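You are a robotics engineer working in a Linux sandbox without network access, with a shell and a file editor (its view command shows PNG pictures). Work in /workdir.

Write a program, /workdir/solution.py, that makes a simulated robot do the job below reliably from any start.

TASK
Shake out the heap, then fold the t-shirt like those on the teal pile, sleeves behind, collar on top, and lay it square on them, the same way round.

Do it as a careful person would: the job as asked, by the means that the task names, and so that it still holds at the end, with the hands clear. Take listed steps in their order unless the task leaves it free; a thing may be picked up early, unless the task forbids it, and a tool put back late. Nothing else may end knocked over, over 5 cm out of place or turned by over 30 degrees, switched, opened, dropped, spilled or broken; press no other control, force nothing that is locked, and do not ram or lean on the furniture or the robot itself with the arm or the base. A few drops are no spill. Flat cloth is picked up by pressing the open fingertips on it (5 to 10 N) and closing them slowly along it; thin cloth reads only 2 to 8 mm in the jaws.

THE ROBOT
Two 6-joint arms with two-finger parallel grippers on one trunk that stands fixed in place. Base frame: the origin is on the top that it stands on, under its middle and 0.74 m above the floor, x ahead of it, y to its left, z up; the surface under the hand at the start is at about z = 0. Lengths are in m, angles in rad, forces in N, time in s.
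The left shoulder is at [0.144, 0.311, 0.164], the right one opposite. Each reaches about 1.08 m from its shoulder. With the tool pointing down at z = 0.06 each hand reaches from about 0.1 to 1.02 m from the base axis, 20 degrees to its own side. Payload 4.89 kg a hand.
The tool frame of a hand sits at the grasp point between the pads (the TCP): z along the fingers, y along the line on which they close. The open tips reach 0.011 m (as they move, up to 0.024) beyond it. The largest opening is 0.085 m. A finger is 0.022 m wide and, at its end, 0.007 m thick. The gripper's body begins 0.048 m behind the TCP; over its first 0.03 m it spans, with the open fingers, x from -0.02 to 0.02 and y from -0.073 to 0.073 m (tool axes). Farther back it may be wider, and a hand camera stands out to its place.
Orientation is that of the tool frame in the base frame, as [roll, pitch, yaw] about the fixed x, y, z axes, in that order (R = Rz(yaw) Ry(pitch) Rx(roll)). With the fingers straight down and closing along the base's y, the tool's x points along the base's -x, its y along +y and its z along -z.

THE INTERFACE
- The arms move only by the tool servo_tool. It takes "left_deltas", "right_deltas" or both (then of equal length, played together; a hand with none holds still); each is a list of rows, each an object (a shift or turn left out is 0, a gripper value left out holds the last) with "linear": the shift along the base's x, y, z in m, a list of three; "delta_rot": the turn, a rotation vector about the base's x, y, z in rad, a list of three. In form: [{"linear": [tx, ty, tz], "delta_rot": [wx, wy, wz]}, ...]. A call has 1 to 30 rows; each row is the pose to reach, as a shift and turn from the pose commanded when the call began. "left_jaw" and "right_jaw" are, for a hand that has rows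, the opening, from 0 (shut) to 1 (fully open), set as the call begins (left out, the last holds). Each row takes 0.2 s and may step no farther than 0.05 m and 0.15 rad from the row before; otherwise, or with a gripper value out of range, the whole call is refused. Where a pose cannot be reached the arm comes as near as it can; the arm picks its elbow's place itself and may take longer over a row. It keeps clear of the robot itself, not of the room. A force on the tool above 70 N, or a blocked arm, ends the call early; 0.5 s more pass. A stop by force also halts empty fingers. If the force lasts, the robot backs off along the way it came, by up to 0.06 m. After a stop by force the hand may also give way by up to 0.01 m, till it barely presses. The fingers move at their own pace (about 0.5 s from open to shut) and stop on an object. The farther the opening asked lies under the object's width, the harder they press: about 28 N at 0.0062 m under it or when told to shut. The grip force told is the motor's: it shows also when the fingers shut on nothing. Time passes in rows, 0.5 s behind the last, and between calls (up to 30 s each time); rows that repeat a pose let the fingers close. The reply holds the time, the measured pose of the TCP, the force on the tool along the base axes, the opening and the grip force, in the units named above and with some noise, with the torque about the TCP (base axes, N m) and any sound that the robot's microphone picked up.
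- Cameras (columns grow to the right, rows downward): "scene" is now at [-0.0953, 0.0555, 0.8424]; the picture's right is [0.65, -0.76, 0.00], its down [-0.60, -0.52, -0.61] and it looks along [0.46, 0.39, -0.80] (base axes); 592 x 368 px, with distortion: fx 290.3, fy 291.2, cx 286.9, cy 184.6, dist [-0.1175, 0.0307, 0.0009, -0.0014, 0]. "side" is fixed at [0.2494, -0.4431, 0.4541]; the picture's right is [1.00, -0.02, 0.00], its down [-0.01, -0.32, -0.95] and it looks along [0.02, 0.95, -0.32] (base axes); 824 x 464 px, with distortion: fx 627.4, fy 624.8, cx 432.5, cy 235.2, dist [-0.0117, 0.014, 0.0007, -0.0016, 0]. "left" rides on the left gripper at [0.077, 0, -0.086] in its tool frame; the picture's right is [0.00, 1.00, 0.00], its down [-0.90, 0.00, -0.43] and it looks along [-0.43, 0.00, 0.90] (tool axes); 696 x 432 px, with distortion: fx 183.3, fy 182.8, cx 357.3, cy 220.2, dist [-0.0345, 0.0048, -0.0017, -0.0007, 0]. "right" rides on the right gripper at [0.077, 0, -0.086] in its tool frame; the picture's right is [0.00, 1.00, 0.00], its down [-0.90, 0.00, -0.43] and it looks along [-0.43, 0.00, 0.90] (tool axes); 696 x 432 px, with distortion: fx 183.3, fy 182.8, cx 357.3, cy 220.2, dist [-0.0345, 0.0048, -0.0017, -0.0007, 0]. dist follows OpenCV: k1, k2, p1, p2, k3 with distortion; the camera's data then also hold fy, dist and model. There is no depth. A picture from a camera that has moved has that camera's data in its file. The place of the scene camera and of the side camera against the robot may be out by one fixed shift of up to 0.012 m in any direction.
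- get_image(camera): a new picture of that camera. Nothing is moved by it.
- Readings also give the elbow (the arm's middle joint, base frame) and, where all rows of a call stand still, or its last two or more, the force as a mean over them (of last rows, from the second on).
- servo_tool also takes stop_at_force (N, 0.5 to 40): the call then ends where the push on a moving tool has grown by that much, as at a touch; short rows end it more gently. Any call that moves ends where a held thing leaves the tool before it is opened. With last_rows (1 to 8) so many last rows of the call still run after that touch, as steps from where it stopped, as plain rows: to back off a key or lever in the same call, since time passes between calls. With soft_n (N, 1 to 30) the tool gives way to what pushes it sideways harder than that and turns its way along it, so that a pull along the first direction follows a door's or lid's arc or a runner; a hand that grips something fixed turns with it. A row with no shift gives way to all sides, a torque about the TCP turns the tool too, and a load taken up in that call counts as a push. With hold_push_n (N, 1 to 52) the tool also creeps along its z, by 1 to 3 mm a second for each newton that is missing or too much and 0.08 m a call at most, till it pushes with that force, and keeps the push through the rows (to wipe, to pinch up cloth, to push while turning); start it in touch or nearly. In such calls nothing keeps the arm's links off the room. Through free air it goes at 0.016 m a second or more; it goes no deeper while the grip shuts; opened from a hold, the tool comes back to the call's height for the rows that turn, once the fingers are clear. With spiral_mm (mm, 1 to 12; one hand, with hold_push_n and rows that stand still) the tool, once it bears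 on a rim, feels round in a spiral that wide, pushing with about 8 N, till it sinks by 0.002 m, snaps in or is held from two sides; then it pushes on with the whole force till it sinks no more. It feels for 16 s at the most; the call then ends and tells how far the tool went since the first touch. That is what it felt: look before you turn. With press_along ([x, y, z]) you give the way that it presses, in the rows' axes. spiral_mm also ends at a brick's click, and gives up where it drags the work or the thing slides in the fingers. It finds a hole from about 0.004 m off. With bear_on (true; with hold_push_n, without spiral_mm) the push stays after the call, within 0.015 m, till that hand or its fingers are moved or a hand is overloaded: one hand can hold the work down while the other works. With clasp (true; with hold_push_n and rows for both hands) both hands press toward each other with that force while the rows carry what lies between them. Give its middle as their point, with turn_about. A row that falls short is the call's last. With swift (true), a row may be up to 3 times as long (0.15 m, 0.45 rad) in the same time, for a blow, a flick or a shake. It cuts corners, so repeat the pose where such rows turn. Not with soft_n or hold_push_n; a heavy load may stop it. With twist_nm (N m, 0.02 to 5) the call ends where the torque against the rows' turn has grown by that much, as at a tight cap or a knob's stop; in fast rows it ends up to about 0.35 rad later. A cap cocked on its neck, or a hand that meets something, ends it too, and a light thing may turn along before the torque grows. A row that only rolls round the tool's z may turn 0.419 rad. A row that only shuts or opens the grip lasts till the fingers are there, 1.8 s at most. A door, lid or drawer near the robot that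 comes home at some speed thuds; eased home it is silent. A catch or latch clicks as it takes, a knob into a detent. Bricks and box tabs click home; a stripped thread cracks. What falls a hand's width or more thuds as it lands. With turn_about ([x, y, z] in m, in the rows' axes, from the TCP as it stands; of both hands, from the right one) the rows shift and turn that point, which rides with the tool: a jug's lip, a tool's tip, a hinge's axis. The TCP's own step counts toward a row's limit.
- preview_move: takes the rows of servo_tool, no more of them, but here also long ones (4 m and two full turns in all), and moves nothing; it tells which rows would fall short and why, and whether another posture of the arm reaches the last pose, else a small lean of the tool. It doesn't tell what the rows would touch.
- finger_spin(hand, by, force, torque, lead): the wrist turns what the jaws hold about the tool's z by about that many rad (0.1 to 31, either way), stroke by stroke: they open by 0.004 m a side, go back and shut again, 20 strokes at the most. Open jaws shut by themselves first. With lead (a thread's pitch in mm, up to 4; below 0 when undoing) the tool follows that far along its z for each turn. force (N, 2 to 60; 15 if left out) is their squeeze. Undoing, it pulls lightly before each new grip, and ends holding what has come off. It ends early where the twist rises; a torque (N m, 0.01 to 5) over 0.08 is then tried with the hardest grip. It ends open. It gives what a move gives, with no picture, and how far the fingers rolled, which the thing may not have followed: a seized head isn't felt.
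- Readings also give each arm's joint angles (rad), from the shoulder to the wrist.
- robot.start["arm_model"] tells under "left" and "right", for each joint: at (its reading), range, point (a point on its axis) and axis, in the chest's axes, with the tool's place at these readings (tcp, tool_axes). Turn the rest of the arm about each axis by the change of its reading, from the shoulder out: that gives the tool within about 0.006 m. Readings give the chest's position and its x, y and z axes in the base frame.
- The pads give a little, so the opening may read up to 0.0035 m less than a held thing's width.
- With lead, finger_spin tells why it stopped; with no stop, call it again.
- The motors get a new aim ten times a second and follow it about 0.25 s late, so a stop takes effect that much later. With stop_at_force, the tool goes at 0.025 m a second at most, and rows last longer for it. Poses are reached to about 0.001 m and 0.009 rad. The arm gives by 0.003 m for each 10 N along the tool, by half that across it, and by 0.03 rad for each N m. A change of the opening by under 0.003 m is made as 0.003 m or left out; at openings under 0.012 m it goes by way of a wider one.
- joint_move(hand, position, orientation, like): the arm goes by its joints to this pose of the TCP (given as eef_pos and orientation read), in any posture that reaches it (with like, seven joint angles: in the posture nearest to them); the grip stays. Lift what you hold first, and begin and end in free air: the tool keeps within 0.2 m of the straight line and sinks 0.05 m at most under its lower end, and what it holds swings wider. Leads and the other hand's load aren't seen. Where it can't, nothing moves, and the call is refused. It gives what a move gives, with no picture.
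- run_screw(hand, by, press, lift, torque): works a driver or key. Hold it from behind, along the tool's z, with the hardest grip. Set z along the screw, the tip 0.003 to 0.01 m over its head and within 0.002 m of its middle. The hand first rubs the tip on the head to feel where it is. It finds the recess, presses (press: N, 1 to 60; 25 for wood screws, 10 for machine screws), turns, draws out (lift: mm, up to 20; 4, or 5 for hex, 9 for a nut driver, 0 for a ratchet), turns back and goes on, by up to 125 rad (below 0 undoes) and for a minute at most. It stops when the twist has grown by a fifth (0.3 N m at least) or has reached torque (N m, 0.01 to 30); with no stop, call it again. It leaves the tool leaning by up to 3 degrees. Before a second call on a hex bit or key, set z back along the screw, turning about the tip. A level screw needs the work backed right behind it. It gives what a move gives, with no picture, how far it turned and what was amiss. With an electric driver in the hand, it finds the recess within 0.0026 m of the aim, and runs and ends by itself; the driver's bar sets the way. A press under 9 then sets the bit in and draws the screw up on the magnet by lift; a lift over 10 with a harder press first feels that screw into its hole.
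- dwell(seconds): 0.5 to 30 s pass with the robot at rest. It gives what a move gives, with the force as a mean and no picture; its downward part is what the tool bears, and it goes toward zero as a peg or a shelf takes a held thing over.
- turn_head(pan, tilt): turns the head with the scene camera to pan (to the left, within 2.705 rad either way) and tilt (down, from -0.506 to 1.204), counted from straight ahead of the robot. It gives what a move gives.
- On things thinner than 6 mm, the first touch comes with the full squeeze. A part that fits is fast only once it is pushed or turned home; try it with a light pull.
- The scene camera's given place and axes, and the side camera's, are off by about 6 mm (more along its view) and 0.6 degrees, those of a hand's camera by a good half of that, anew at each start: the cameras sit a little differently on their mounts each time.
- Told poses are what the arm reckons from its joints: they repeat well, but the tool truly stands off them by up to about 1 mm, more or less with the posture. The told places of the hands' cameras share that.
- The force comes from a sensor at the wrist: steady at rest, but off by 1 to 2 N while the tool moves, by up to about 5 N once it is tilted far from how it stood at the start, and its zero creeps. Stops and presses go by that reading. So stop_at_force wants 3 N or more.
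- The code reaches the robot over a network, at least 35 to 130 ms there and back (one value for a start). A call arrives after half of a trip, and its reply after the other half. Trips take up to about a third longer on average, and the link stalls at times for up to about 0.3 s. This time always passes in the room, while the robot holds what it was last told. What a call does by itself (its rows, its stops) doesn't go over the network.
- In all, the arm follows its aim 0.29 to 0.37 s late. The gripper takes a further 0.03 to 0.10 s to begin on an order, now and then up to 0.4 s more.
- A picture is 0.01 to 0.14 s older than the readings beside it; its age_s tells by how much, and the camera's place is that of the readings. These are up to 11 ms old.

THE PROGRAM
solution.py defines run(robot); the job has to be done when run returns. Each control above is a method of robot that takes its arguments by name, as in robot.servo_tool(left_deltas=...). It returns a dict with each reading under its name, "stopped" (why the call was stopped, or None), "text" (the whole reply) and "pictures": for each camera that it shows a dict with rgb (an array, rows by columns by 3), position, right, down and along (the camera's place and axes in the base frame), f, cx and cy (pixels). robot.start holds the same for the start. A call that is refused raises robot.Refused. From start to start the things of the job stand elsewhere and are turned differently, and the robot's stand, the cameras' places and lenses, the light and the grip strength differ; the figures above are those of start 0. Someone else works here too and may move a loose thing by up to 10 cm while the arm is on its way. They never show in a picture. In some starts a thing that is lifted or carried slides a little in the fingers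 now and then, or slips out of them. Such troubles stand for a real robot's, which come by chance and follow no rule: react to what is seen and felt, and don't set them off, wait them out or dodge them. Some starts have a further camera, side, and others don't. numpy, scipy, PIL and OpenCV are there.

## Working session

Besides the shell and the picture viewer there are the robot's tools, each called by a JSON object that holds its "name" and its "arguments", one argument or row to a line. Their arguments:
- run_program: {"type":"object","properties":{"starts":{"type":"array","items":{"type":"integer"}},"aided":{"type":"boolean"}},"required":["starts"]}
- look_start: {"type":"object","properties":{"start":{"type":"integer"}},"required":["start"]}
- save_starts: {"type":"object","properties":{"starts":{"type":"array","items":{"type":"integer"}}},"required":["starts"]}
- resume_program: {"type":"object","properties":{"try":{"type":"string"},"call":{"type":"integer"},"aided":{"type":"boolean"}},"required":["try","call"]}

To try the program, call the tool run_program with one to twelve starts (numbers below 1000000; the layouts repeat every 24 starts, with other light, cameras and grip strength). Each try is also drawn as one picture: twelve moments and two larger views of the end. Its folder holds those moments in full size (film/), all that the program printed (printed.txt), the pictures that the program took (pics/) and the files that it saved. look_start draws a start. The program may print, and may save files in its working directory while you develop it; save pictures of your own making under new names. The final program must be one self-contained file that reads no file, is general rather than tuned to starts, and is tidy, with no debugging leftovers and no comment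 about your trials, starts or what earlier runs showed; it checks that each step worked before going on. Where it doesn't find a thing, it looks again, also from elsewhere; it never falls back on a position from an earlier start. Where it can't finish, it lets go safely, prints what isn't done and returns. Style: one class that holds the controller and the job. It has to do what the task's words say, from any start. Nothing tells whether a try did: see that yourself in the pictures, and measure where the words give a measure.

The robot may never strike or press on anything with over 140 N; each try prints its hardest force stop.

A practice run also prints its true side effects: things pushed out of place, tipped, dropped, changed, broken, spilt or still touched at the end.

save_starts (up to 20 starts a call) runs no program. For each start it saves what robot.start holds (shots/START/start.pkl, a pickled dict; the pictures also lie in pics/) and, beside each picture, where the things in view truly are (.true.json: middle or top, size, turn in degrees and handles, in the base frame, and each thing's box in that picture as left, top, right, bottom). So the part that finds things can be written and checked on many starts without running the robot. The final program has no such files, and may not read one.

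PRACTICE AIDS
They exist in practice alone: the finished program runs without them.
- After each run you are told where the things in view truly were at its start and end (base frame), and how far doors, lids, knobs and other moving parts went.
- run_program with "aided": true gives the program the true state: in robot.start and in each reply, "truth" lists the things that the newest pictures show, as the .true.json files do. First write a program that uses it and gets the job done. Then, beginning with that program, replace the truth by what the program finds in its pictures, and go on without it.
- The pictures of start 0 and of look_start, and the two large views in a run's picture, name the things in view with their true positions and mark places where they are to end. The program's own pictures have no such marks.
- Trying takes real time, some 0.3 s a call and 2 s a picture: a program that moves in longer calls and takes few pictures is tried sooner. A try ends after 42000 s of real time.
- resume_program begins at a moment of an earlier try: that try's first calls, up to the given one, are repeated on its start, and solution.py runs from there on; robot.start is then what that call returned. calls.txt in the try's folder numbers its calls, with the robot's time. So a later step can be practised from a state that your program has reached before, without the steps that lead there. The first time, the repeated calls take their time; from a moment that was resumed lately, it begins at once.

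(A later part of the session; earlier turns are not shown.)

View /workdir/view/a.png

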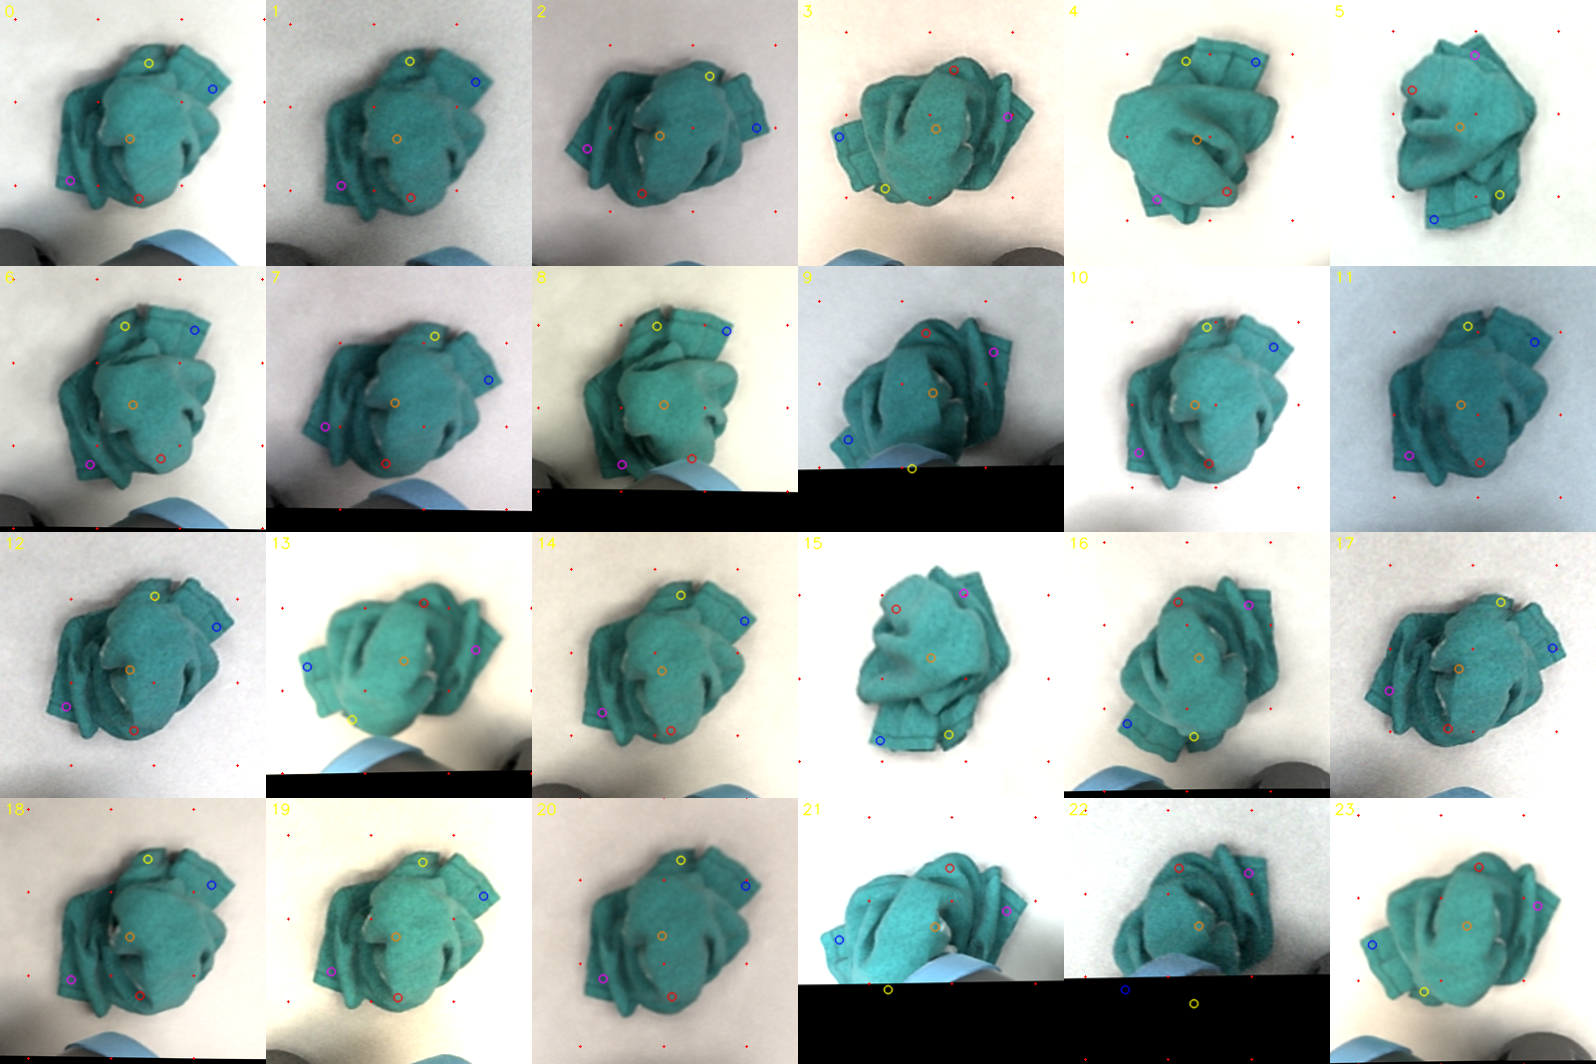

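```bash
cd /workdir; ls; ls tools runs
```

```text
pics
runs
shots
solution.py
start0
tools
view
runs:
003_start21
004_start4
005_start21
006_start0
006_start1
006_start10
006_start11
006_start2
006_start3
006_start4
006_start5
006_start6
006_start7
006_start8
006_start9
007_start12
007_start13
007_start14
007_start15
007_start16
007_start17
007_start18
007_start19
007_start20
007_start21
007_start22
007_start23
008_start20
009_start10
009_start12
009_start20
010_start20
011_start20
012_start20
013_start20
014_start20
015_start20
016_start116
016_start140
016_start20
016_start44
016_start68
016_start92
017_start116
017_start140
017_start164
017_start188
017_start20
017_start212
017_start236
017_start260
017_start284
017_start44
017_start68
017_start92
018_start116
018_start140
018_start164
018_start188
018_start20
018_start44
018_start68
018_start92

tools:
base.py
cam.py
exp1.py
exp2.py
exp3.py
exp_head.py
grid.py
kin.py
last.sh
mk.sh
mont.py
mosaic.py
ov.py
show.py
```

```bash
cd /workdir/tools; cat base.py kin.py exp_head.py
```

```text
import time, pickle
import numpy as np, cv2
from scipy.spatial.transform import Rotation as Rot
np.set_printoptions(precision=3, suppress=True, linewidth=200)
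_log=open('log.txt','a')
import builtins
def print(*a): builtins.print(*a,file=_log,flush=True)
HANDS=('left','right')
DOWN=np.array([[-1.,0,0],[0,1,0],[0,0,-1]])
def rz(a): return Rot.from_rotvec([0,0,a]).as_matrix()
def ry(a): return Rot.from_rotvec([0,a,0]).as_matrix()
def rx(a): return Rot.from_rotvec([a,0,0]).as_matrix()
def down(yaw=0.): return rz(yaw)@DOWN
class B:
    def __init__(s,robot):
        s.r=robot; s.last=robot.start; s.n=0
    def pos(s,h): return np.array(s.last[h+'_eef_pos'])
    def rot(s,h): return Rot.from_euler('xyz',s.last[h+'_orientation']).as_matrix()
    def call(s,name,**k):
        t=time.time()
        r=getattr(s.r,name)(**k)
        if 'left_eef_pos' in r: s.last=r
        L=s.last
        print(name,'t',L['t'],'real %.1f'%(time.time()-t),'stop',(r.get('stopped') or '')[:60],'L',L['left_eef_pos'],L['left_ft_force'],L['left_grip_width'],'R',L['right_eef_pos'],L['right_ft_force'],L['right_grip_width'],list(r.get('pictures',{})))
        return r
    def truth(s):
        for t in s.last.get('truth',[]):
            print('   ',t)
    def path(s,paths,step=0.045,astep=0.13,hold=0,jaws=None,**k):
        """paths: hand -> list of (pos, rot or None)"""
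        hs=list(paths); cur={h:(s.pos(h),s.rot(h)) for h in hs}; seq={h:[] for h in hs}
        base=dict(cur)
        for i in range(len(paths[hs[0]])):
            n=1; tg={}
            for h in hs:
                p,R=paths[h][i]; p=cur[h][0] if p is None else np.array(p,float); R=cur[h][1] if R is None else R
                w=Rot.from_matrix(R@cur[h][1].T).as_rotvec(); tg[h]=(p,R,w)
                n=max(n,int(np.ceil(np.linalg.norm(p-cur[h][0])/step)),int(np.ceil(np.linalg.norm(w)/astep)))
            for h in hs:
                p,R,w=tg[h]
                for j in range(1,n+1):
                    seq[h].append((cur[h][0]+(p-cur[h][0])*j/n,Rot.from_rotvec(w*j/n).as_matrix()@cur[h][1]))
                cur[h]=(p,R)
        for h in hs: seq[h]+=[seq[h][-1]]*hold
        return s.rows(seq,jaws,**k)
    def rows(s,seq,jaws=None,**k):
        hs=list(seq); base={h:(s.pos(h),s.rot(h)) for h in hs}
        N=len(seq[hs[0]])
        for a in range(0,N,30):
            kw=dict(k)
            for h in hs:
                ch=seq[h][a:a+30]
                kw[h+'_deltas']=[{'linear':(p-base[h][0]).tolist(),'delta_rot':Rot.from_matrix(R@base[h][1].T).as_rotvec().tolist()} for p,R in ch]
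                base[h]=ch[-1]
                if jaws and h in jaws: kw[h+'_jaw']=jaws[h]
            r=s.call('servo_tool',**kw)
            if r['stopped']: break
        return r
    def go(s,left=None,right=None,**k):
        return s.path({h:[v] for h,v in (('left',left),('right',right)) if v is not None},**k)
    def jaw(s,n=3,**j):
        kw={}
        for h,v in j.items(): kw[h+'_deltas']=[{}]*n; kw[h+'_jaw']=v
        return s.call('servo_tool',**kw)
    def pic(s,cam,name=None):
        t=time.time()
        r=s.r.get_image(camera=cam); p=r['pictures'][cam]
        name=name or '%02d_%s'%(s.n,cam); s.n+=1
        pickle.dump((p,r.get('truth')),open(name+'.pkl','wb'))
        print('pic',name,'real %.1f'%(time.time()-t))
        if r.get('truth'):
            for t in r['truth']:
                if 'neck' in t: print('    ',{k:v for k,v in t.items() if k not in('name','box')})
        return p
    def shirt(s):
        for cam in ('scene','left','right','side'):
            for t in s.r.get_image(camera=cam).get('truth',[]):
                if 'neck' in t: return t
    def pinch(s,hs,push=7.,n=1):
        kw={}
        for h in hs: kw[h+'_deltas']=[{}]*n; kw[h+'_jaw']=0.
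        r=s.call('servo_tool',hold_push_n=push,**kw); return r
import numpy as np
M=np.array([1.,-1,1])
def chain(hand,P,R):
    """P (...,3), R (...,3,3) -> joints, frames"""
    P=np.asarray(P,float); x,y,z=R[...,0],R[...,1],R[...,2]
    if hand=='right': P=P*M; x=x*M; z=z*M; y=-y*M
    S=np.array([0.06,0.42,0.164]); W=P-0.242*z; d=W-S
    r=np.hypot(d[...,0],d[...,1]); az=np.arctan2(d[...,1],d[...,0])+np.arcsin(np.clip(0.134/r,-1,1))
    o=np.zeros_like(az); u=np.stack([np.cos(az),np.sin(az),o],-1); v=np.stack([-np.sin(az),np.cos(az),o],-1); up=np.array([0,0,1.])
    a=np.cross(z,v); n=np.linalg.norm(a,axis=-1); a=a/np.maximum(n,1e-6)[...,None]
    W2=W-0.1*a; du=((W2-S)*u).sum(-1); dz=W2[...,2]-S[2]; L=np.hypot(du,dz)
    c=(L*L-0.425**2-0.392**2)/(2*0.425*0.392); q3=np.arccos(np.clip(c,-1,1))
    q2=np.arctan2(du,dz)-np.arctan2(0.392*np.sin(q3),0.425+0.392*np.cos(q3))
    phi=np.pi/2-np.arctan2(a[...,2],(a*u).sum(-1))
    q4=q2+q3+np.pi/2-phi; q5=np.arccos(np.clip((z*v).sum(-1),-1,1))
    q6=np.arctan2(-(a*y).sum(-1),-(a*x).sum(-1))
    E=S+0.425*(np.sin(q2)[...,None]*u+np.cos(q2)[...,None]*up); K=W2+0.134*v
    pts=[];rad=[]
    def add(p,r): pts.append(p); rad.append(r)
    for k in (0.08,0.145): add(S-k*v,0.062)
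    for k in (0.2,0.4,0.6,0.8): add(S+k*(E-S)-0.138*v,0.05)
    for k in (0.145,0.08,0.02): add(E-k*v,0.062)
    for k in (0.2,0.4,0.6,0.8): add(E+k*(K-E)-0.007*v,0.042)
    for k in (-0.01,0.06): add(K-k*v,0.045)
    for k in (-0.015,0.045): add(W2+k*a,0.045)
    for k in (-0.255,-0.2,-0.15,-0.105): add(P+k*z,0.045)
    for s in (-1,1):
        add(P-0.07*z+s*0.035*y,0.032); add(P-0.025*z+s*0.04*y,0.02)
        add(P-0.1*z+0.08*x+s*0.02*y,0.028)
    pts=np.stack(pts,-2)
    if hand=='right': pts=pts*M
    return np.stack([-az,q2,q3,q4,q5,q6],-1),pts,np.array(rad)
import os
def project(p,P):
    d=np.asarray(P,float)-p['position']
    z=d@p['along']; zz=np.maximum(z,1e-3)
    x=d@p['right']/zz; y=d@p['down']/zz
    k1,k2,p1,p2,k3=p['dist']; r2=x*x+y*y
    g=1+k1*r2+k2*r2*r2
    u=p['f']*(x*g+2*p1*x*y+p2*(r2+2*x*x))+p['cx']; v=p['fy']*(y*g+p1*(r2+2*y*y)+2*p2*x*y)+p['cy']
    return u,v
def cloth_pts(p,at):
    X,Y=np.meshgrid(np.arange(0.08,0.7,0.002),np.arange(-0.2,0.46,0.002),indexing='ij')
    u,v=project(p,np.stack([X,Y,X*0+0.004],-1))
    im=cv2.remap(p['rgb'],u.astype('f4'),v.astype('f4'),cv2.INTER_LINEAR).astype('f4')
    im=cv2.GaussianBlur(im,(0,0),1)
    m=((im[...,1]-im[...,0])>0.2*(im[...,1]+im[...,0])+4)&(im[...,2]<1.15*im[...,1])
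    m&=~((X<0.275)&(Y<-0.078-0.45*(X-0.13)))
    m=cv2.morphologyEx(m.astype('u1'),cv2.MORPH_OPEN,np.ones((3,3)))
    n,l,st,_=cv2.connectedComponentsWithStats(m); k=1+st[1:,4].argmax()
    return np.stack([X[l==k],Y[l==k]],-1)
def tcp(tip,R): return (np.array(tip,float)-0.024*R[:,2],R)
def grab(b,pts,jaw=0.7):
    b.go(**{h:([p[0],p[1],0.12],R) for h,(p,R) in pts.items()},jaws={h:jaw for h in pts})
    b.go(**{h:([p[0],p[1],0.031],R) for h,(p,R) in pts.items()})
    b.pinch(list(pts))
def release(b,hs=HANDS,side=(0,0,0)):
    b.path({h:[(None,None),(None,None),(b.pos(h)-0.04*b.rot(h)[:,2],None),(b.pos(h)+[0,0,0.12]+np.array(side),None)] for h in hs},jaws={h:0.3 for h in hs})
def look(b,name,x=0.35,y=0.14,z=0.33):
    b.go(left=([x,y,z],down()),right=([0.45,-0.3,0.3],down()),jaws={'left':1})
    p=b.pic('left',name); t=[t for t in b.r.get_image(camera='left')['truth'] if 'neck' in t][0]
    return cloth_pts(p,None),t
def carry(b,l,w,RL,RR,y=0.14,**k):
    a={'left':[],'right':[]}
    for q in l:
        R=ry(q[2] if len(q)>2 else 0.)
        a['left'].append(tcp([q[0],y+w,q[1]],R@RL)); a['right'].append(tcp([q[0],y-w,q[1]],R@RR))
    b.path(a,**k)
def fold(b,pts,o,n,short):
    # o: point on fold line, n: outward normal
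    R0=down(np.arctan2(n[1],n[0])-np.sign(n[1])*np.pi/2); ax=np.cross([0,0,1],[-n[0],-n[1],0])
    grab(b,{h:(p,R0) for h,p in pts.items()})
    paths={}
    for h,p in pts.items():
        r=(p-o)@n; l=[]
        for a in np.linspace(0,np.pi,9)[1:]:
            R=Rot.from_rotvec(ax*0.6*a/np.pi).as_matrix()@R0
            rr=r-short[h]*a/np.pi
            l.append(tcp(np.r_[p-r*n+rr*np.cos(a)*n,0.003+0.75*r*np.sin(a)+0.012*a/np.pi],R))
        paths[h]=l
    b.path(paths); release(b)

def press(b,hs,push=7.,jaw=None):
    kw={}
    for h in hs:
        kw[h+'_deltas']=[{}]
        if jaw is not None: kw[h+'_jaw']=jaw
    return b.call('servo_tool',hold_push_n=push,**kw)
def cuff(b,h,k):
    for i in range(4):
        q=np.array(b.shirt()['own_corners'][k]); c=np.array(b.shirt()['centre']); d=(c-q)[:2]; q[:2]+=0.012*d/np.linalg.norm(d)
        b.path({h:[([q[0],q[1],0.12],down()),([q[0],q[1],0.032],down())]},jaws={h:0.5}); press(b,[h]); press(b,[h],jaw=0.)
        if b.last[h+'_grip_width']>0.001: return
def lay1(b):
    b.call('turn_head',pan=0.0,tilt=0.95)
    c=np.array(b.shirt()['own_corners']); p=c[2]; q=c[3]
    b.go(left=([0.42,0.45,0.35],down()),right=([p[0],p[1],0.15],down()))
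    cuff(b,'right',2)
    b.go(right=([p[0]+0.1,p[1]-0.15,0.15],down()),left=([q[0]+0.05,q[1],0.2],down()))
    cuff(b,'left',3)
    b.go(left=([0.38,0.31,0.4],down()),right=([0.38,-0.11,0.4],down()))
    carry(b,[(0.28,0.36),(0.28,0.29),(0.4,0.17),(0.62,0.04)],0.232,down(),down(),y=0.11)
    release(b)
```

```bash
cd /workdir/tools; cat exp3.py cam.py mosaic.py grid.py ov.py
```

```text
G={}
def easy(h,tip,R):
    for t in (0,0.15,-0.15,0.3,-0.3,0.45,-0.45,0.6,-0.6):
        Q=R@ry(t); P=np.array(tip)-0.024*Q[:,2]; q,_,_=chain(h,P,Q); W=P-0.242*Q[:,2]
        if q[2]<2.65 and np.hypot(W[0]-0.06,abs(W[1])-0.42)>0.19 and 0.5<q[4]<2.6: return Q
    return R
def grab(b,pts,inw):
    todo=dict(pts); out={}
    for i in range(3):
        T={h:(np.array(p)+0.006*i*np.array(inw[h]),easy(h,[p[0],p[1],0.],R)) for h,(p,R) in todo.items()}
        if i: b.path({h:[(b.pos(h)+[0,0,0.03],None)] for h in T},jaws={h:0.7 for h in T})
        b.path({h:[tcp([*p,0.07],R),tcp([*p,0.008+0.011*abs(R[2,0])],R)] for h,(p,R) in T.items()},jaws={h:0.7 for h in T})
        for j in (0.5,0.33,0.17,0.):
            kw={}
            for h in T: kw[h+'_deltas']=[{}]; kw[h+'_jaw']=j
            if j or not G['quick']: kw.update(hold_push_n=7.,press_along=[0,0,-1])
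            b.call('servo_tool',**kw)
        print('PINCH',i,G['quick'],{h:(b.last[h+'_grip_width'],round(T[h][1][2,0],2)) for h in T})
        todo={h:pts[h] for h in T if b.last[h+'_grip_width']<0.001}
        if not todo: break
def wipe(b,d,hs=HANDS):
    kw={}
    for h in hs: kw[h+'_deltas']=[{}]; kw[h+'_jaw']=0.25
    b.call('servo_tool',hold_push_n=3.,press_along=[0,0,-1],**kw)
    b.path({h:[(b.pos(h)+np.r_[d,0],None)] for h in hs},step=0.01,hold_push_n=3.,press_along=[0,0,-1])
    b.path({h:[(b.pos(h)+[0,0,0.12],None)] for h in hs})
def unpinch(b,hs=HANDS):
    kw={}
    for h in hs: kw[h+'_deltas']=[{}]*3
    b.call('servo_tool',hold_push_n=4.,press_along=[0,0,-1],**kw)
    for h in hs: kw[h+'_deltas']=[{}]; kw[h+'_jaw']=0.55
    b.call('servo_tool',hold_push_n=4.,press_along=[0,0,-1],**kw)
    b.path({h:[(b.pos(h)+[0,0,0.12],None)] for h in hs})
def fold(b,pts,o,n,short):
    R0=down(np.arctan2(n[1],n[0])-np.sign(n[1])*np.pi/2); ax=np.cross([0,0,1],[-n[0],-n[1],0])
    grab(b,{h:(p,R0) for h,p in pts.items()},{h:-n for h in pts})
    paths={}
    for h,p in pts.items():
        r=(p-o)@n; l=[]; R1=b.rot(h)
        for a in np.linspace(0,np.pi,9)[1:]:
            R=Rot.from_rotvec(ax*0.6*a/np.pi).as_matrix()@R1
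            rr=r-short[h]*a/np.pi
            l.append(tcp(np.r_[p-r*n+rr*np.cos(a)*n,0.003+0.75*r*np.sin(a)+0.012*a/np.pi],R))
        paths[h]=l
    b.path(paths); release(b)
RL=down(-np.pi/2); RR=down(np.pi/2); Y=0.145
def lay2(b,across):
    P,t=look(b,'a_lay1'); c=np.array(t['own_corners'])[:2,:2]; c=c[np.argsort(-c[:,1])]
    e=(c[0]-c[1])/np.linalg.norm(c[0]-c[1]); f=np.array([e[1],-e[0]]); T=rz(np.arctan2(f[1],f[0]))
    b.go(left=([0.35,0.28,0.15],down()),right=([0.35,-0.06,0.15],down()))
    if across:
        A=C=down(); R=T@ry(-0.5)@down(); grab(b,{'left':(c[0]-0.02*e+0.016*f,R),'right':(c[1]+0.02*e+0.016*f,R)},{'left':-e,'right':e})
    else:
        A,C=RL,RR; grab(b,{'left':(c[0]-0.018*e+0.02*f,T@RL),'right':(c[1]+0.018*e+0.02*f,T@RR)},{'left':f,'right':f})
    w=np.linalg.norm(b.pos('left')-b.pos('right'))/2+0.003
    carry(b,[(0.42,0.25),(0.36,0.48,0.2)],w,A,C,y=Y)
    b.pic('side','b_hang')
    carry(b,[(0.13,0.49,0.6),(0.13,0.43,0.6),(0.28,0.27,0.4),(0.47,0.10,0.2),(0.57,0.03,0.1),(0.61,0.012,0.)],w,A,C,y=Y)
    release(b)
def sides(b):
    for sg in (1,-1):
        P,t=look(b,'c_side%d'%(1-sg),x=0.4)
        if sg==1:
            c=np.array(t['own_corners'])[:2,:2]; c=c[np.argsort(-c[:,1])]; m=c.mean(0); nk=np.array(t['neck'][:2])
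            u=(m-nk)/np.linalg.norm(m-nk); e=np.array([-u[1],u[0]])
        n=sg*e; s=(P-m)@n; a=(P-m)@u
        k=np.argmax(s-0.3*a); sl=P[k]+0.012*u-0.024*n
        k=np.argmax(s+a); hm=P[k]-0.018*u-0.02*n
        if sg==1: b.go(left=([0.33,0.3,0.25],down()),right=([0.55,0.0,0.25],down())); pts={'left':sl,'right':hm}; sh={'left':0.012,'right':0.005}
        else: b.go(left=([0.55,0.14,0.25],down()),right=([0.31,-0.1,0.25],down())); pts={'left':hm,'right':sl}; sh={'right':0.012,'left':0.005}
        fold(b,pts,m+0.092*n,n,sh)
    P,t=look(b,'d_strip',x=0.4)
    return P,m,u,e
def endpts(P,m,u,e,sgn,inset,depth):
    s=(P-m)@e; a=(P-m)@u*sgn; out=[]
    near=a>a.max()-0.07
    for sg in (1,-1):
        y=(s[near]*sg).max()-inset; k=np.abs(s*sg-y)<0.004
        out.append(m+sg*y*e+sgn*(a[k].max()-depth)*u)
    return out
def axis(P):
    m=P.mean(0); (_,_),(w,h),an=cv2.minAreaRect((P*1000).astype('f4')); an=np.radians((an+45)%90-45)
    u=np.array([np.cos(an),np.sin(an)]); return m,u,np.array([-u[1],u[0]])
def take(b,P,sgn,across=False,tilt=0.):
    m,u,e=axis(P); T=rz(np.arctan2(u[1],u[0]))
    pl,pr=endpts(P,m,u,e,sgn,0.02 if across else 0.018,0.016 if across else 0.02)
    A,C=(down(),down()) if across else (RL,RR)
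    b.go(left=([pl[0]+0.05,pl[1]+0.03,0.2],A),right=([pr[0]+0.05,pr[1]-0.03,0.2],C))
    grab(b,{'left':(pl,T@ry(tilt)@A),'right':(pr,T@ry(tilt)@C)},{'left':-e if across else -sgn*u,'right':e if across else -sgn*u})
    return np.linalg.norm(pl-pr)/2+0.002,(pl+pr)/2,A,C
def drape(b,w,A,C,T,end,low=0.02):
    x=end-0.2
    carry(b,[(end,0.44),(end-0.005,0.39),(end-0.035,0.35),(x-0.015,0.19),(x+0.045,0.18,T*.3),(x+0.105,0.15,T*.6),(x+0.165,0.095,T*.9),(end,low,T)],w,A,C,y=Y)
def run(robot):
    b=B(robot); v=(int(os.getcwd().split('start')[-1])-20)//24%8; print('variant',v); G['quick']=v//2%2
    lay1(b); lay2(b,v%2)
    P,m,u,e=sides(b)
    if v in (0,1,2):
        w,c,A,C=take(b,P,-1,v==2,-0.3 if v==2 else 0.)
        carry(b,[(0.27,0.12),(0.36,0.28),(0.42,0.40),(0.42,0.44)],w,A,C,y=Y,hold=2)
        b.pic('side','e_hang'); drape(b,w,A,C,[0.9,0.,1.0][v],0.42); b.pic('side','f_down')
        wipe(b,[0.04,0]) if v==1 else release(b)
    if v in (3,6):
        w,c,A,C=take(b,P,1)
        carry(b,[(0.55,0.12),(0.45,0.3),(0.4,0.48),(0.63,0.48),(0.63,0.42),(0.48,0.27),(0.3,0.1),(0.2,0.03,0.3),(0.16,0.012,0.5)],w,A,C,y=Y)
        release(b); P,t=look(b,'e_up',x=0.4)
        if v==3:
            w,c,A,C=take(b,P,1)
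            carry(b,[(0.55,0.12),(0.45,0.3),(0.42,0.44)],w,A,C,y=Y,hold=2); drape(b,w,A,C,0.,0.42); b.pic('side','f_down'); unpinch(b)
        else:
            m,u,e=axis(P); a=(P-m)@u; s=(P-m)@e; mid=a.max()-0.225; k=np.abs(a-mid)<0.01; T=rz(np.arctan2(u[1],u[0]))
            pl=m+mid*u+(s[k].max()-0.018)*e; pr=m+mid*u+(s[k].min()+0.018)*e; w=np.linalg.norm(pl-pr)/2
            b.go(left=([pl[0],pl[1]+0.03,0.2],A),right=([pr[0],pr[1]-0.03,0.2],C))
            grab(b,{'left':(pl,T@A),'right':(pr,T@C)},{'left':0*u,'right':0*u})
            carry(b,[(pl[0],0.26),(0.55,0.26),(0.55,0.2),(0.43,0.11),(0.32,0.025,-0.3)],w,A,C,y=Y); b.pic('side','f_down'); release(b)
    if v in (4,5,7):
        w,c,A,C=take(b,P,1); a=(P-m)@u; L=a.max()-a.min(); x0=c[0]; r=(L-0.05)/2
        carry(b,[(x0-r+r*np.cos(a),0.005+0.02*a/np.pi+0.8*r*np.sin(a),-0.15*a/np.pi) for a in np.linspace(0,np.pi,9)[1:]],w,A,C,y=c[1])
        release(b); P,t=look(b,'e_packet',0.3,0.14,0.25)
        if v==5:
            w,c,A,C=take(b,P,1)
            carry(b,[(c[0]-0.06,0.13),(0.3,0.26),(0.55,0.26),(0.55,0.2),(0.43,0.11,-0.3),(0.3,0.025,-0.6)],w,A,C,y=Y); release(b)
            P,t=look(b,'f_packet',0.38,0.14,0.25); w,c,A,C=take(b,P,1)
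        else: w,c,A,C=take(b,P,-1,v==7,-0.3 if v==7 else 0.)
        T={4:0.,5:0.,7:1.0}[v]
        carry(b,[(c[0]+(-0.06 if v==5 else 0.06),0.13),(0.36,0.26),(0.22,0.26),(0.22,0.2),(0.33,0.11,T/2),(0.43,0.025,T)],w,A,C,y=Y)
        b.pic('side','f_down')
        wipe(b,[0.04,0]) if v==4 else unpinch(b) if v==5 else release(b)
    look(b,'g_end',0.36,0.12,0.2); b.pic('side','h_end')
import numpy as np, cv2, pickle
def project(p,P):
    d=np.asarray(P,float)-p['position']
    z=d@p['along']; zz=np.maximum(z,1e-3)
    x=d@p['right']/zz; y=d@p['down']/zz
    k1,k2,p1,p2,k3=p['dist']; r2=x*x+y*y
    g=1+k1*r2+k2*r2*r2
    u=p['f']*(x*g+2*p1*x*y+p2*(r2+2*x*x))+p['cx']; v=p['fy']*(y*g+p1*(r2+2*y*y)+2*p2*x*y)+p['cy']
    bad=(z<1e-2)|(r2>6)
    return np.where(bad,-1e4,u),np.where(bad,-1e4,v)
def ortho(p,z=0.,x=(-0.4,1.0),y=(-1.1,1.1),res=0.005):
    X,Y=np.meshgrid(np.arange(x[1],x[0],-res),np.arange(y[1],y[0],-res),indexing='ij')
    u,v=project(p,np.stack([X,Y,X*0+z],-1))
    im=cv2.remap(p['rgb'],u.astype('f4'),v.astype('f4'),cv2.INTER_CUBIC)
    h,w=p['rgb'].shape[:2]
    return im,(u>=0)&(u<w-1)&(v>=0)&(v<h-1)
def load(f): return pickle.load(open(f,'rb'))
import sys,glob; sys.path.insert(0,'/workdir/tools')
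from ov import *
def sdir(i): return '/workdir/runs/%s_start%d'%('006' if i<12 else '007',i)
def mosaic(i,x=(-0.45,1.0),y=(-1.15,1.15),res=0.005):
    out=None
    for f in ('00','02','01'):
        p,tr=load(sdir(i)+'/%s_scene.pkl'%f); im,ok=ortho(p,0.,x,y,res)
        if out is None: out=np.zeros_like(im)
        out[ok]=im[ok]
    return out
if __name__=='__main__':
    L=[int(a) for a in sys.argv[1:]]; ims=[]
    for i in L:
        im=mosaic(i)[...,::-1].copy()
        for a in np.arange(-0.4,1,0.1):
            for b in np.arange(-1.1,1.11,0.1): cv2.circle(im,(int(round((1.15-b)/.005)),int(round((1.0-a)/.005))),0 if abs(a)>.01 and abs(b)>.01 else 1,(0,0,255),-1)
        ims.append(im)
    cv2.imwrite('/workdir/view/a.png',montage(ims,4,460,[str(i) for i in L]))
import sys,glob,os; sys.path.insert(0,'/workdir/tools')
from ov import *
# grid.py run width spec...  one row per start
ds=sorted(glob.glob('/workdir/runs/'+sys.argv[1]+'*'),key=lambda d:int(d.split('start')[1])); W=int(sys.argv[2])
if 'S' in os.environ: ds=[d for d in ds if d.split('start')[1] in os.environ['S'].split(',')]
X=eval(os.environ.get('X','(0.1,0.7)')); Y=eval(os.environ.get('Y','(-0.16,0.44)'))
ims=[];lab=[]
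for d in ds:
    for s in sys.argv[3:]:
        k,n=s.split(':'); f=sorted(sum([glob.glob(d+'/'+m+'*.pkl') for m in n.split(',')],[]))
        ims.append({'r':raw,'z':tips,'c':lambda f:crop(f,W),'t':lambda f:top(f,x=X,y=Y,res=(Y[1]-Y[0])/W)}[k](f[0]) if f else np.zeros((10,W,3),'u1')); lab.append(d.split('start')[1]+' '+n)
cv2.imwrite('/workdir/view/a.png',montage(ims,int(os.environ.get('C',len(sys.argv)-3)),W,lab))
import sys; sys.path.insert(0,'/workdir/tools')
from cam import *; from mont import montage
def marks(im,tr,f):
    for t in tr or []:
        if 'neck' in t:
            for k,q in enumerate(t['own_corners']+[t['neck']]):
                u,v=f(np.array(q)); c=[(0,0,255),(0,128,255),(255,0,0),(255,0,255),(0,255,255)][k]
                cv2.circle(im,(int(u),int(v)),4,c,1,cv2.LINE_AA)
def raw(f,s=1,mk=True):
    p,tr=load(f); im=cv2.resize(p['rgb'][...,::-1].copy(),None,fx=s,fy=s,interpolation=cv2.INTER_CUBIC)
    if mk: marks(im,tr,lambda q:[(a+.5)*s for a in project(p,q)])
    return im
def crop(f,size=500,pad=0.15,gain=1.3,mk=True):
    p,tr=load(f); rgb=p['rgb'].astype('f4')
    m=(rgb[...,1]-rgb[...,0]>0.25*rgb[...,1]+5)&(rgb[...,1]>0.85*rgb[...,2])
    n,l,st,_=cv2.connectedComponentsWithStats(m.astype('u1'))
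    if n<2: return raw(f)
    k=1+st[1:,4].argmax(); x,y,w,h=st[k,:4]; r=max(w,h)*(0.5+pad); cx,cy=x+w/2,y+h/2; s=size/2/r
    M=np.array([[s,0,-(cx-r)*s],[0,s,-(cy-r)*s]])
    im=cv2.warpAffine(np.clip(rgb[...,::-1]*gain,0,255).astype('u1'),M,(size,size),flags=cv2.INTER_CUBIC)
    if mk: marks(im,tr,lambda q:M@np.r_[project(p,q),1])
    return im
def top(f,x=(0.0,0.7),y=(-0.45,0.45),res=0.0015,z=0.004,gain=1.3,mk=True):
    p,tr=load(f); im,ok=ortho(p,z,x,y,res); im=np.clip(im[...,::-1]*gain,0,255).astype('u1').copy()
    for a in np.arange(-0.3,1,0.1):
        for b in np.arange(-1,1.1,0.1): cv2.circle(im,(int(round((y[1]-b)/res)),int(round((x[1]-a)/res))),1,(0,0,255),-1)
    def g(q):
        return (y[1]-q[1])/res,(x[1]-q[0])/res
    if mk: marks(im,tr,g)
    return im
def tips(f,size=400,gain=1.8):
    p,tr=load(f); im=np.clip(p['rgb'][185:305,267:447,::-1]*gain,0,255).astype('u1')
    return cv2.resize(im,None,fx=size/180,fy=size/180,interpolation=cv2.INTER_CUBIC)
```

```bash
cd /workdir; python3 tools/mosaic.py 0 1 2 3 4 5 6 7 8 9 10 11; cp view/a.png view/m1.png; python3 tools/mosaic.py 12 13 14 15 16 17 18 19 20 21 22 23; cp view/a.png view/m2.png; cat shots/0/pics/*scene*.true.json | head -100
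```

```text
{"time_s": 0.0, "things": [{"name": "snowflake t-shirt", "centre": [0.263, 0.258, 0.032], "corners": [[0.159, 0.305, 0.004], [0.315, 0.143, 0.008], [0.364, 0.218, 0.002], [0.188, 0.355, 0.003]], "top_z": 0.111, "own_corners": [[0.184, 0.251, 0.001], [0.256, 0.262, 0.001], [0.316, 0.162, 0.001], [0.205, 0.333, 0.001]], "lies_open": 0.21, "neck": [0.347, 0.239, 0.005], "box": [290, 212, 353, 268]}, {"name": "mailer leaflet", "centre": [0.569, 0.83, 0.113], "size": [0.42, 0.193, 0.265], "yaw": -90.0, "tilt": 0, "foot_top_z": [-0.02, 0.245], "box": [206, 61, 303, 156]}]}
```

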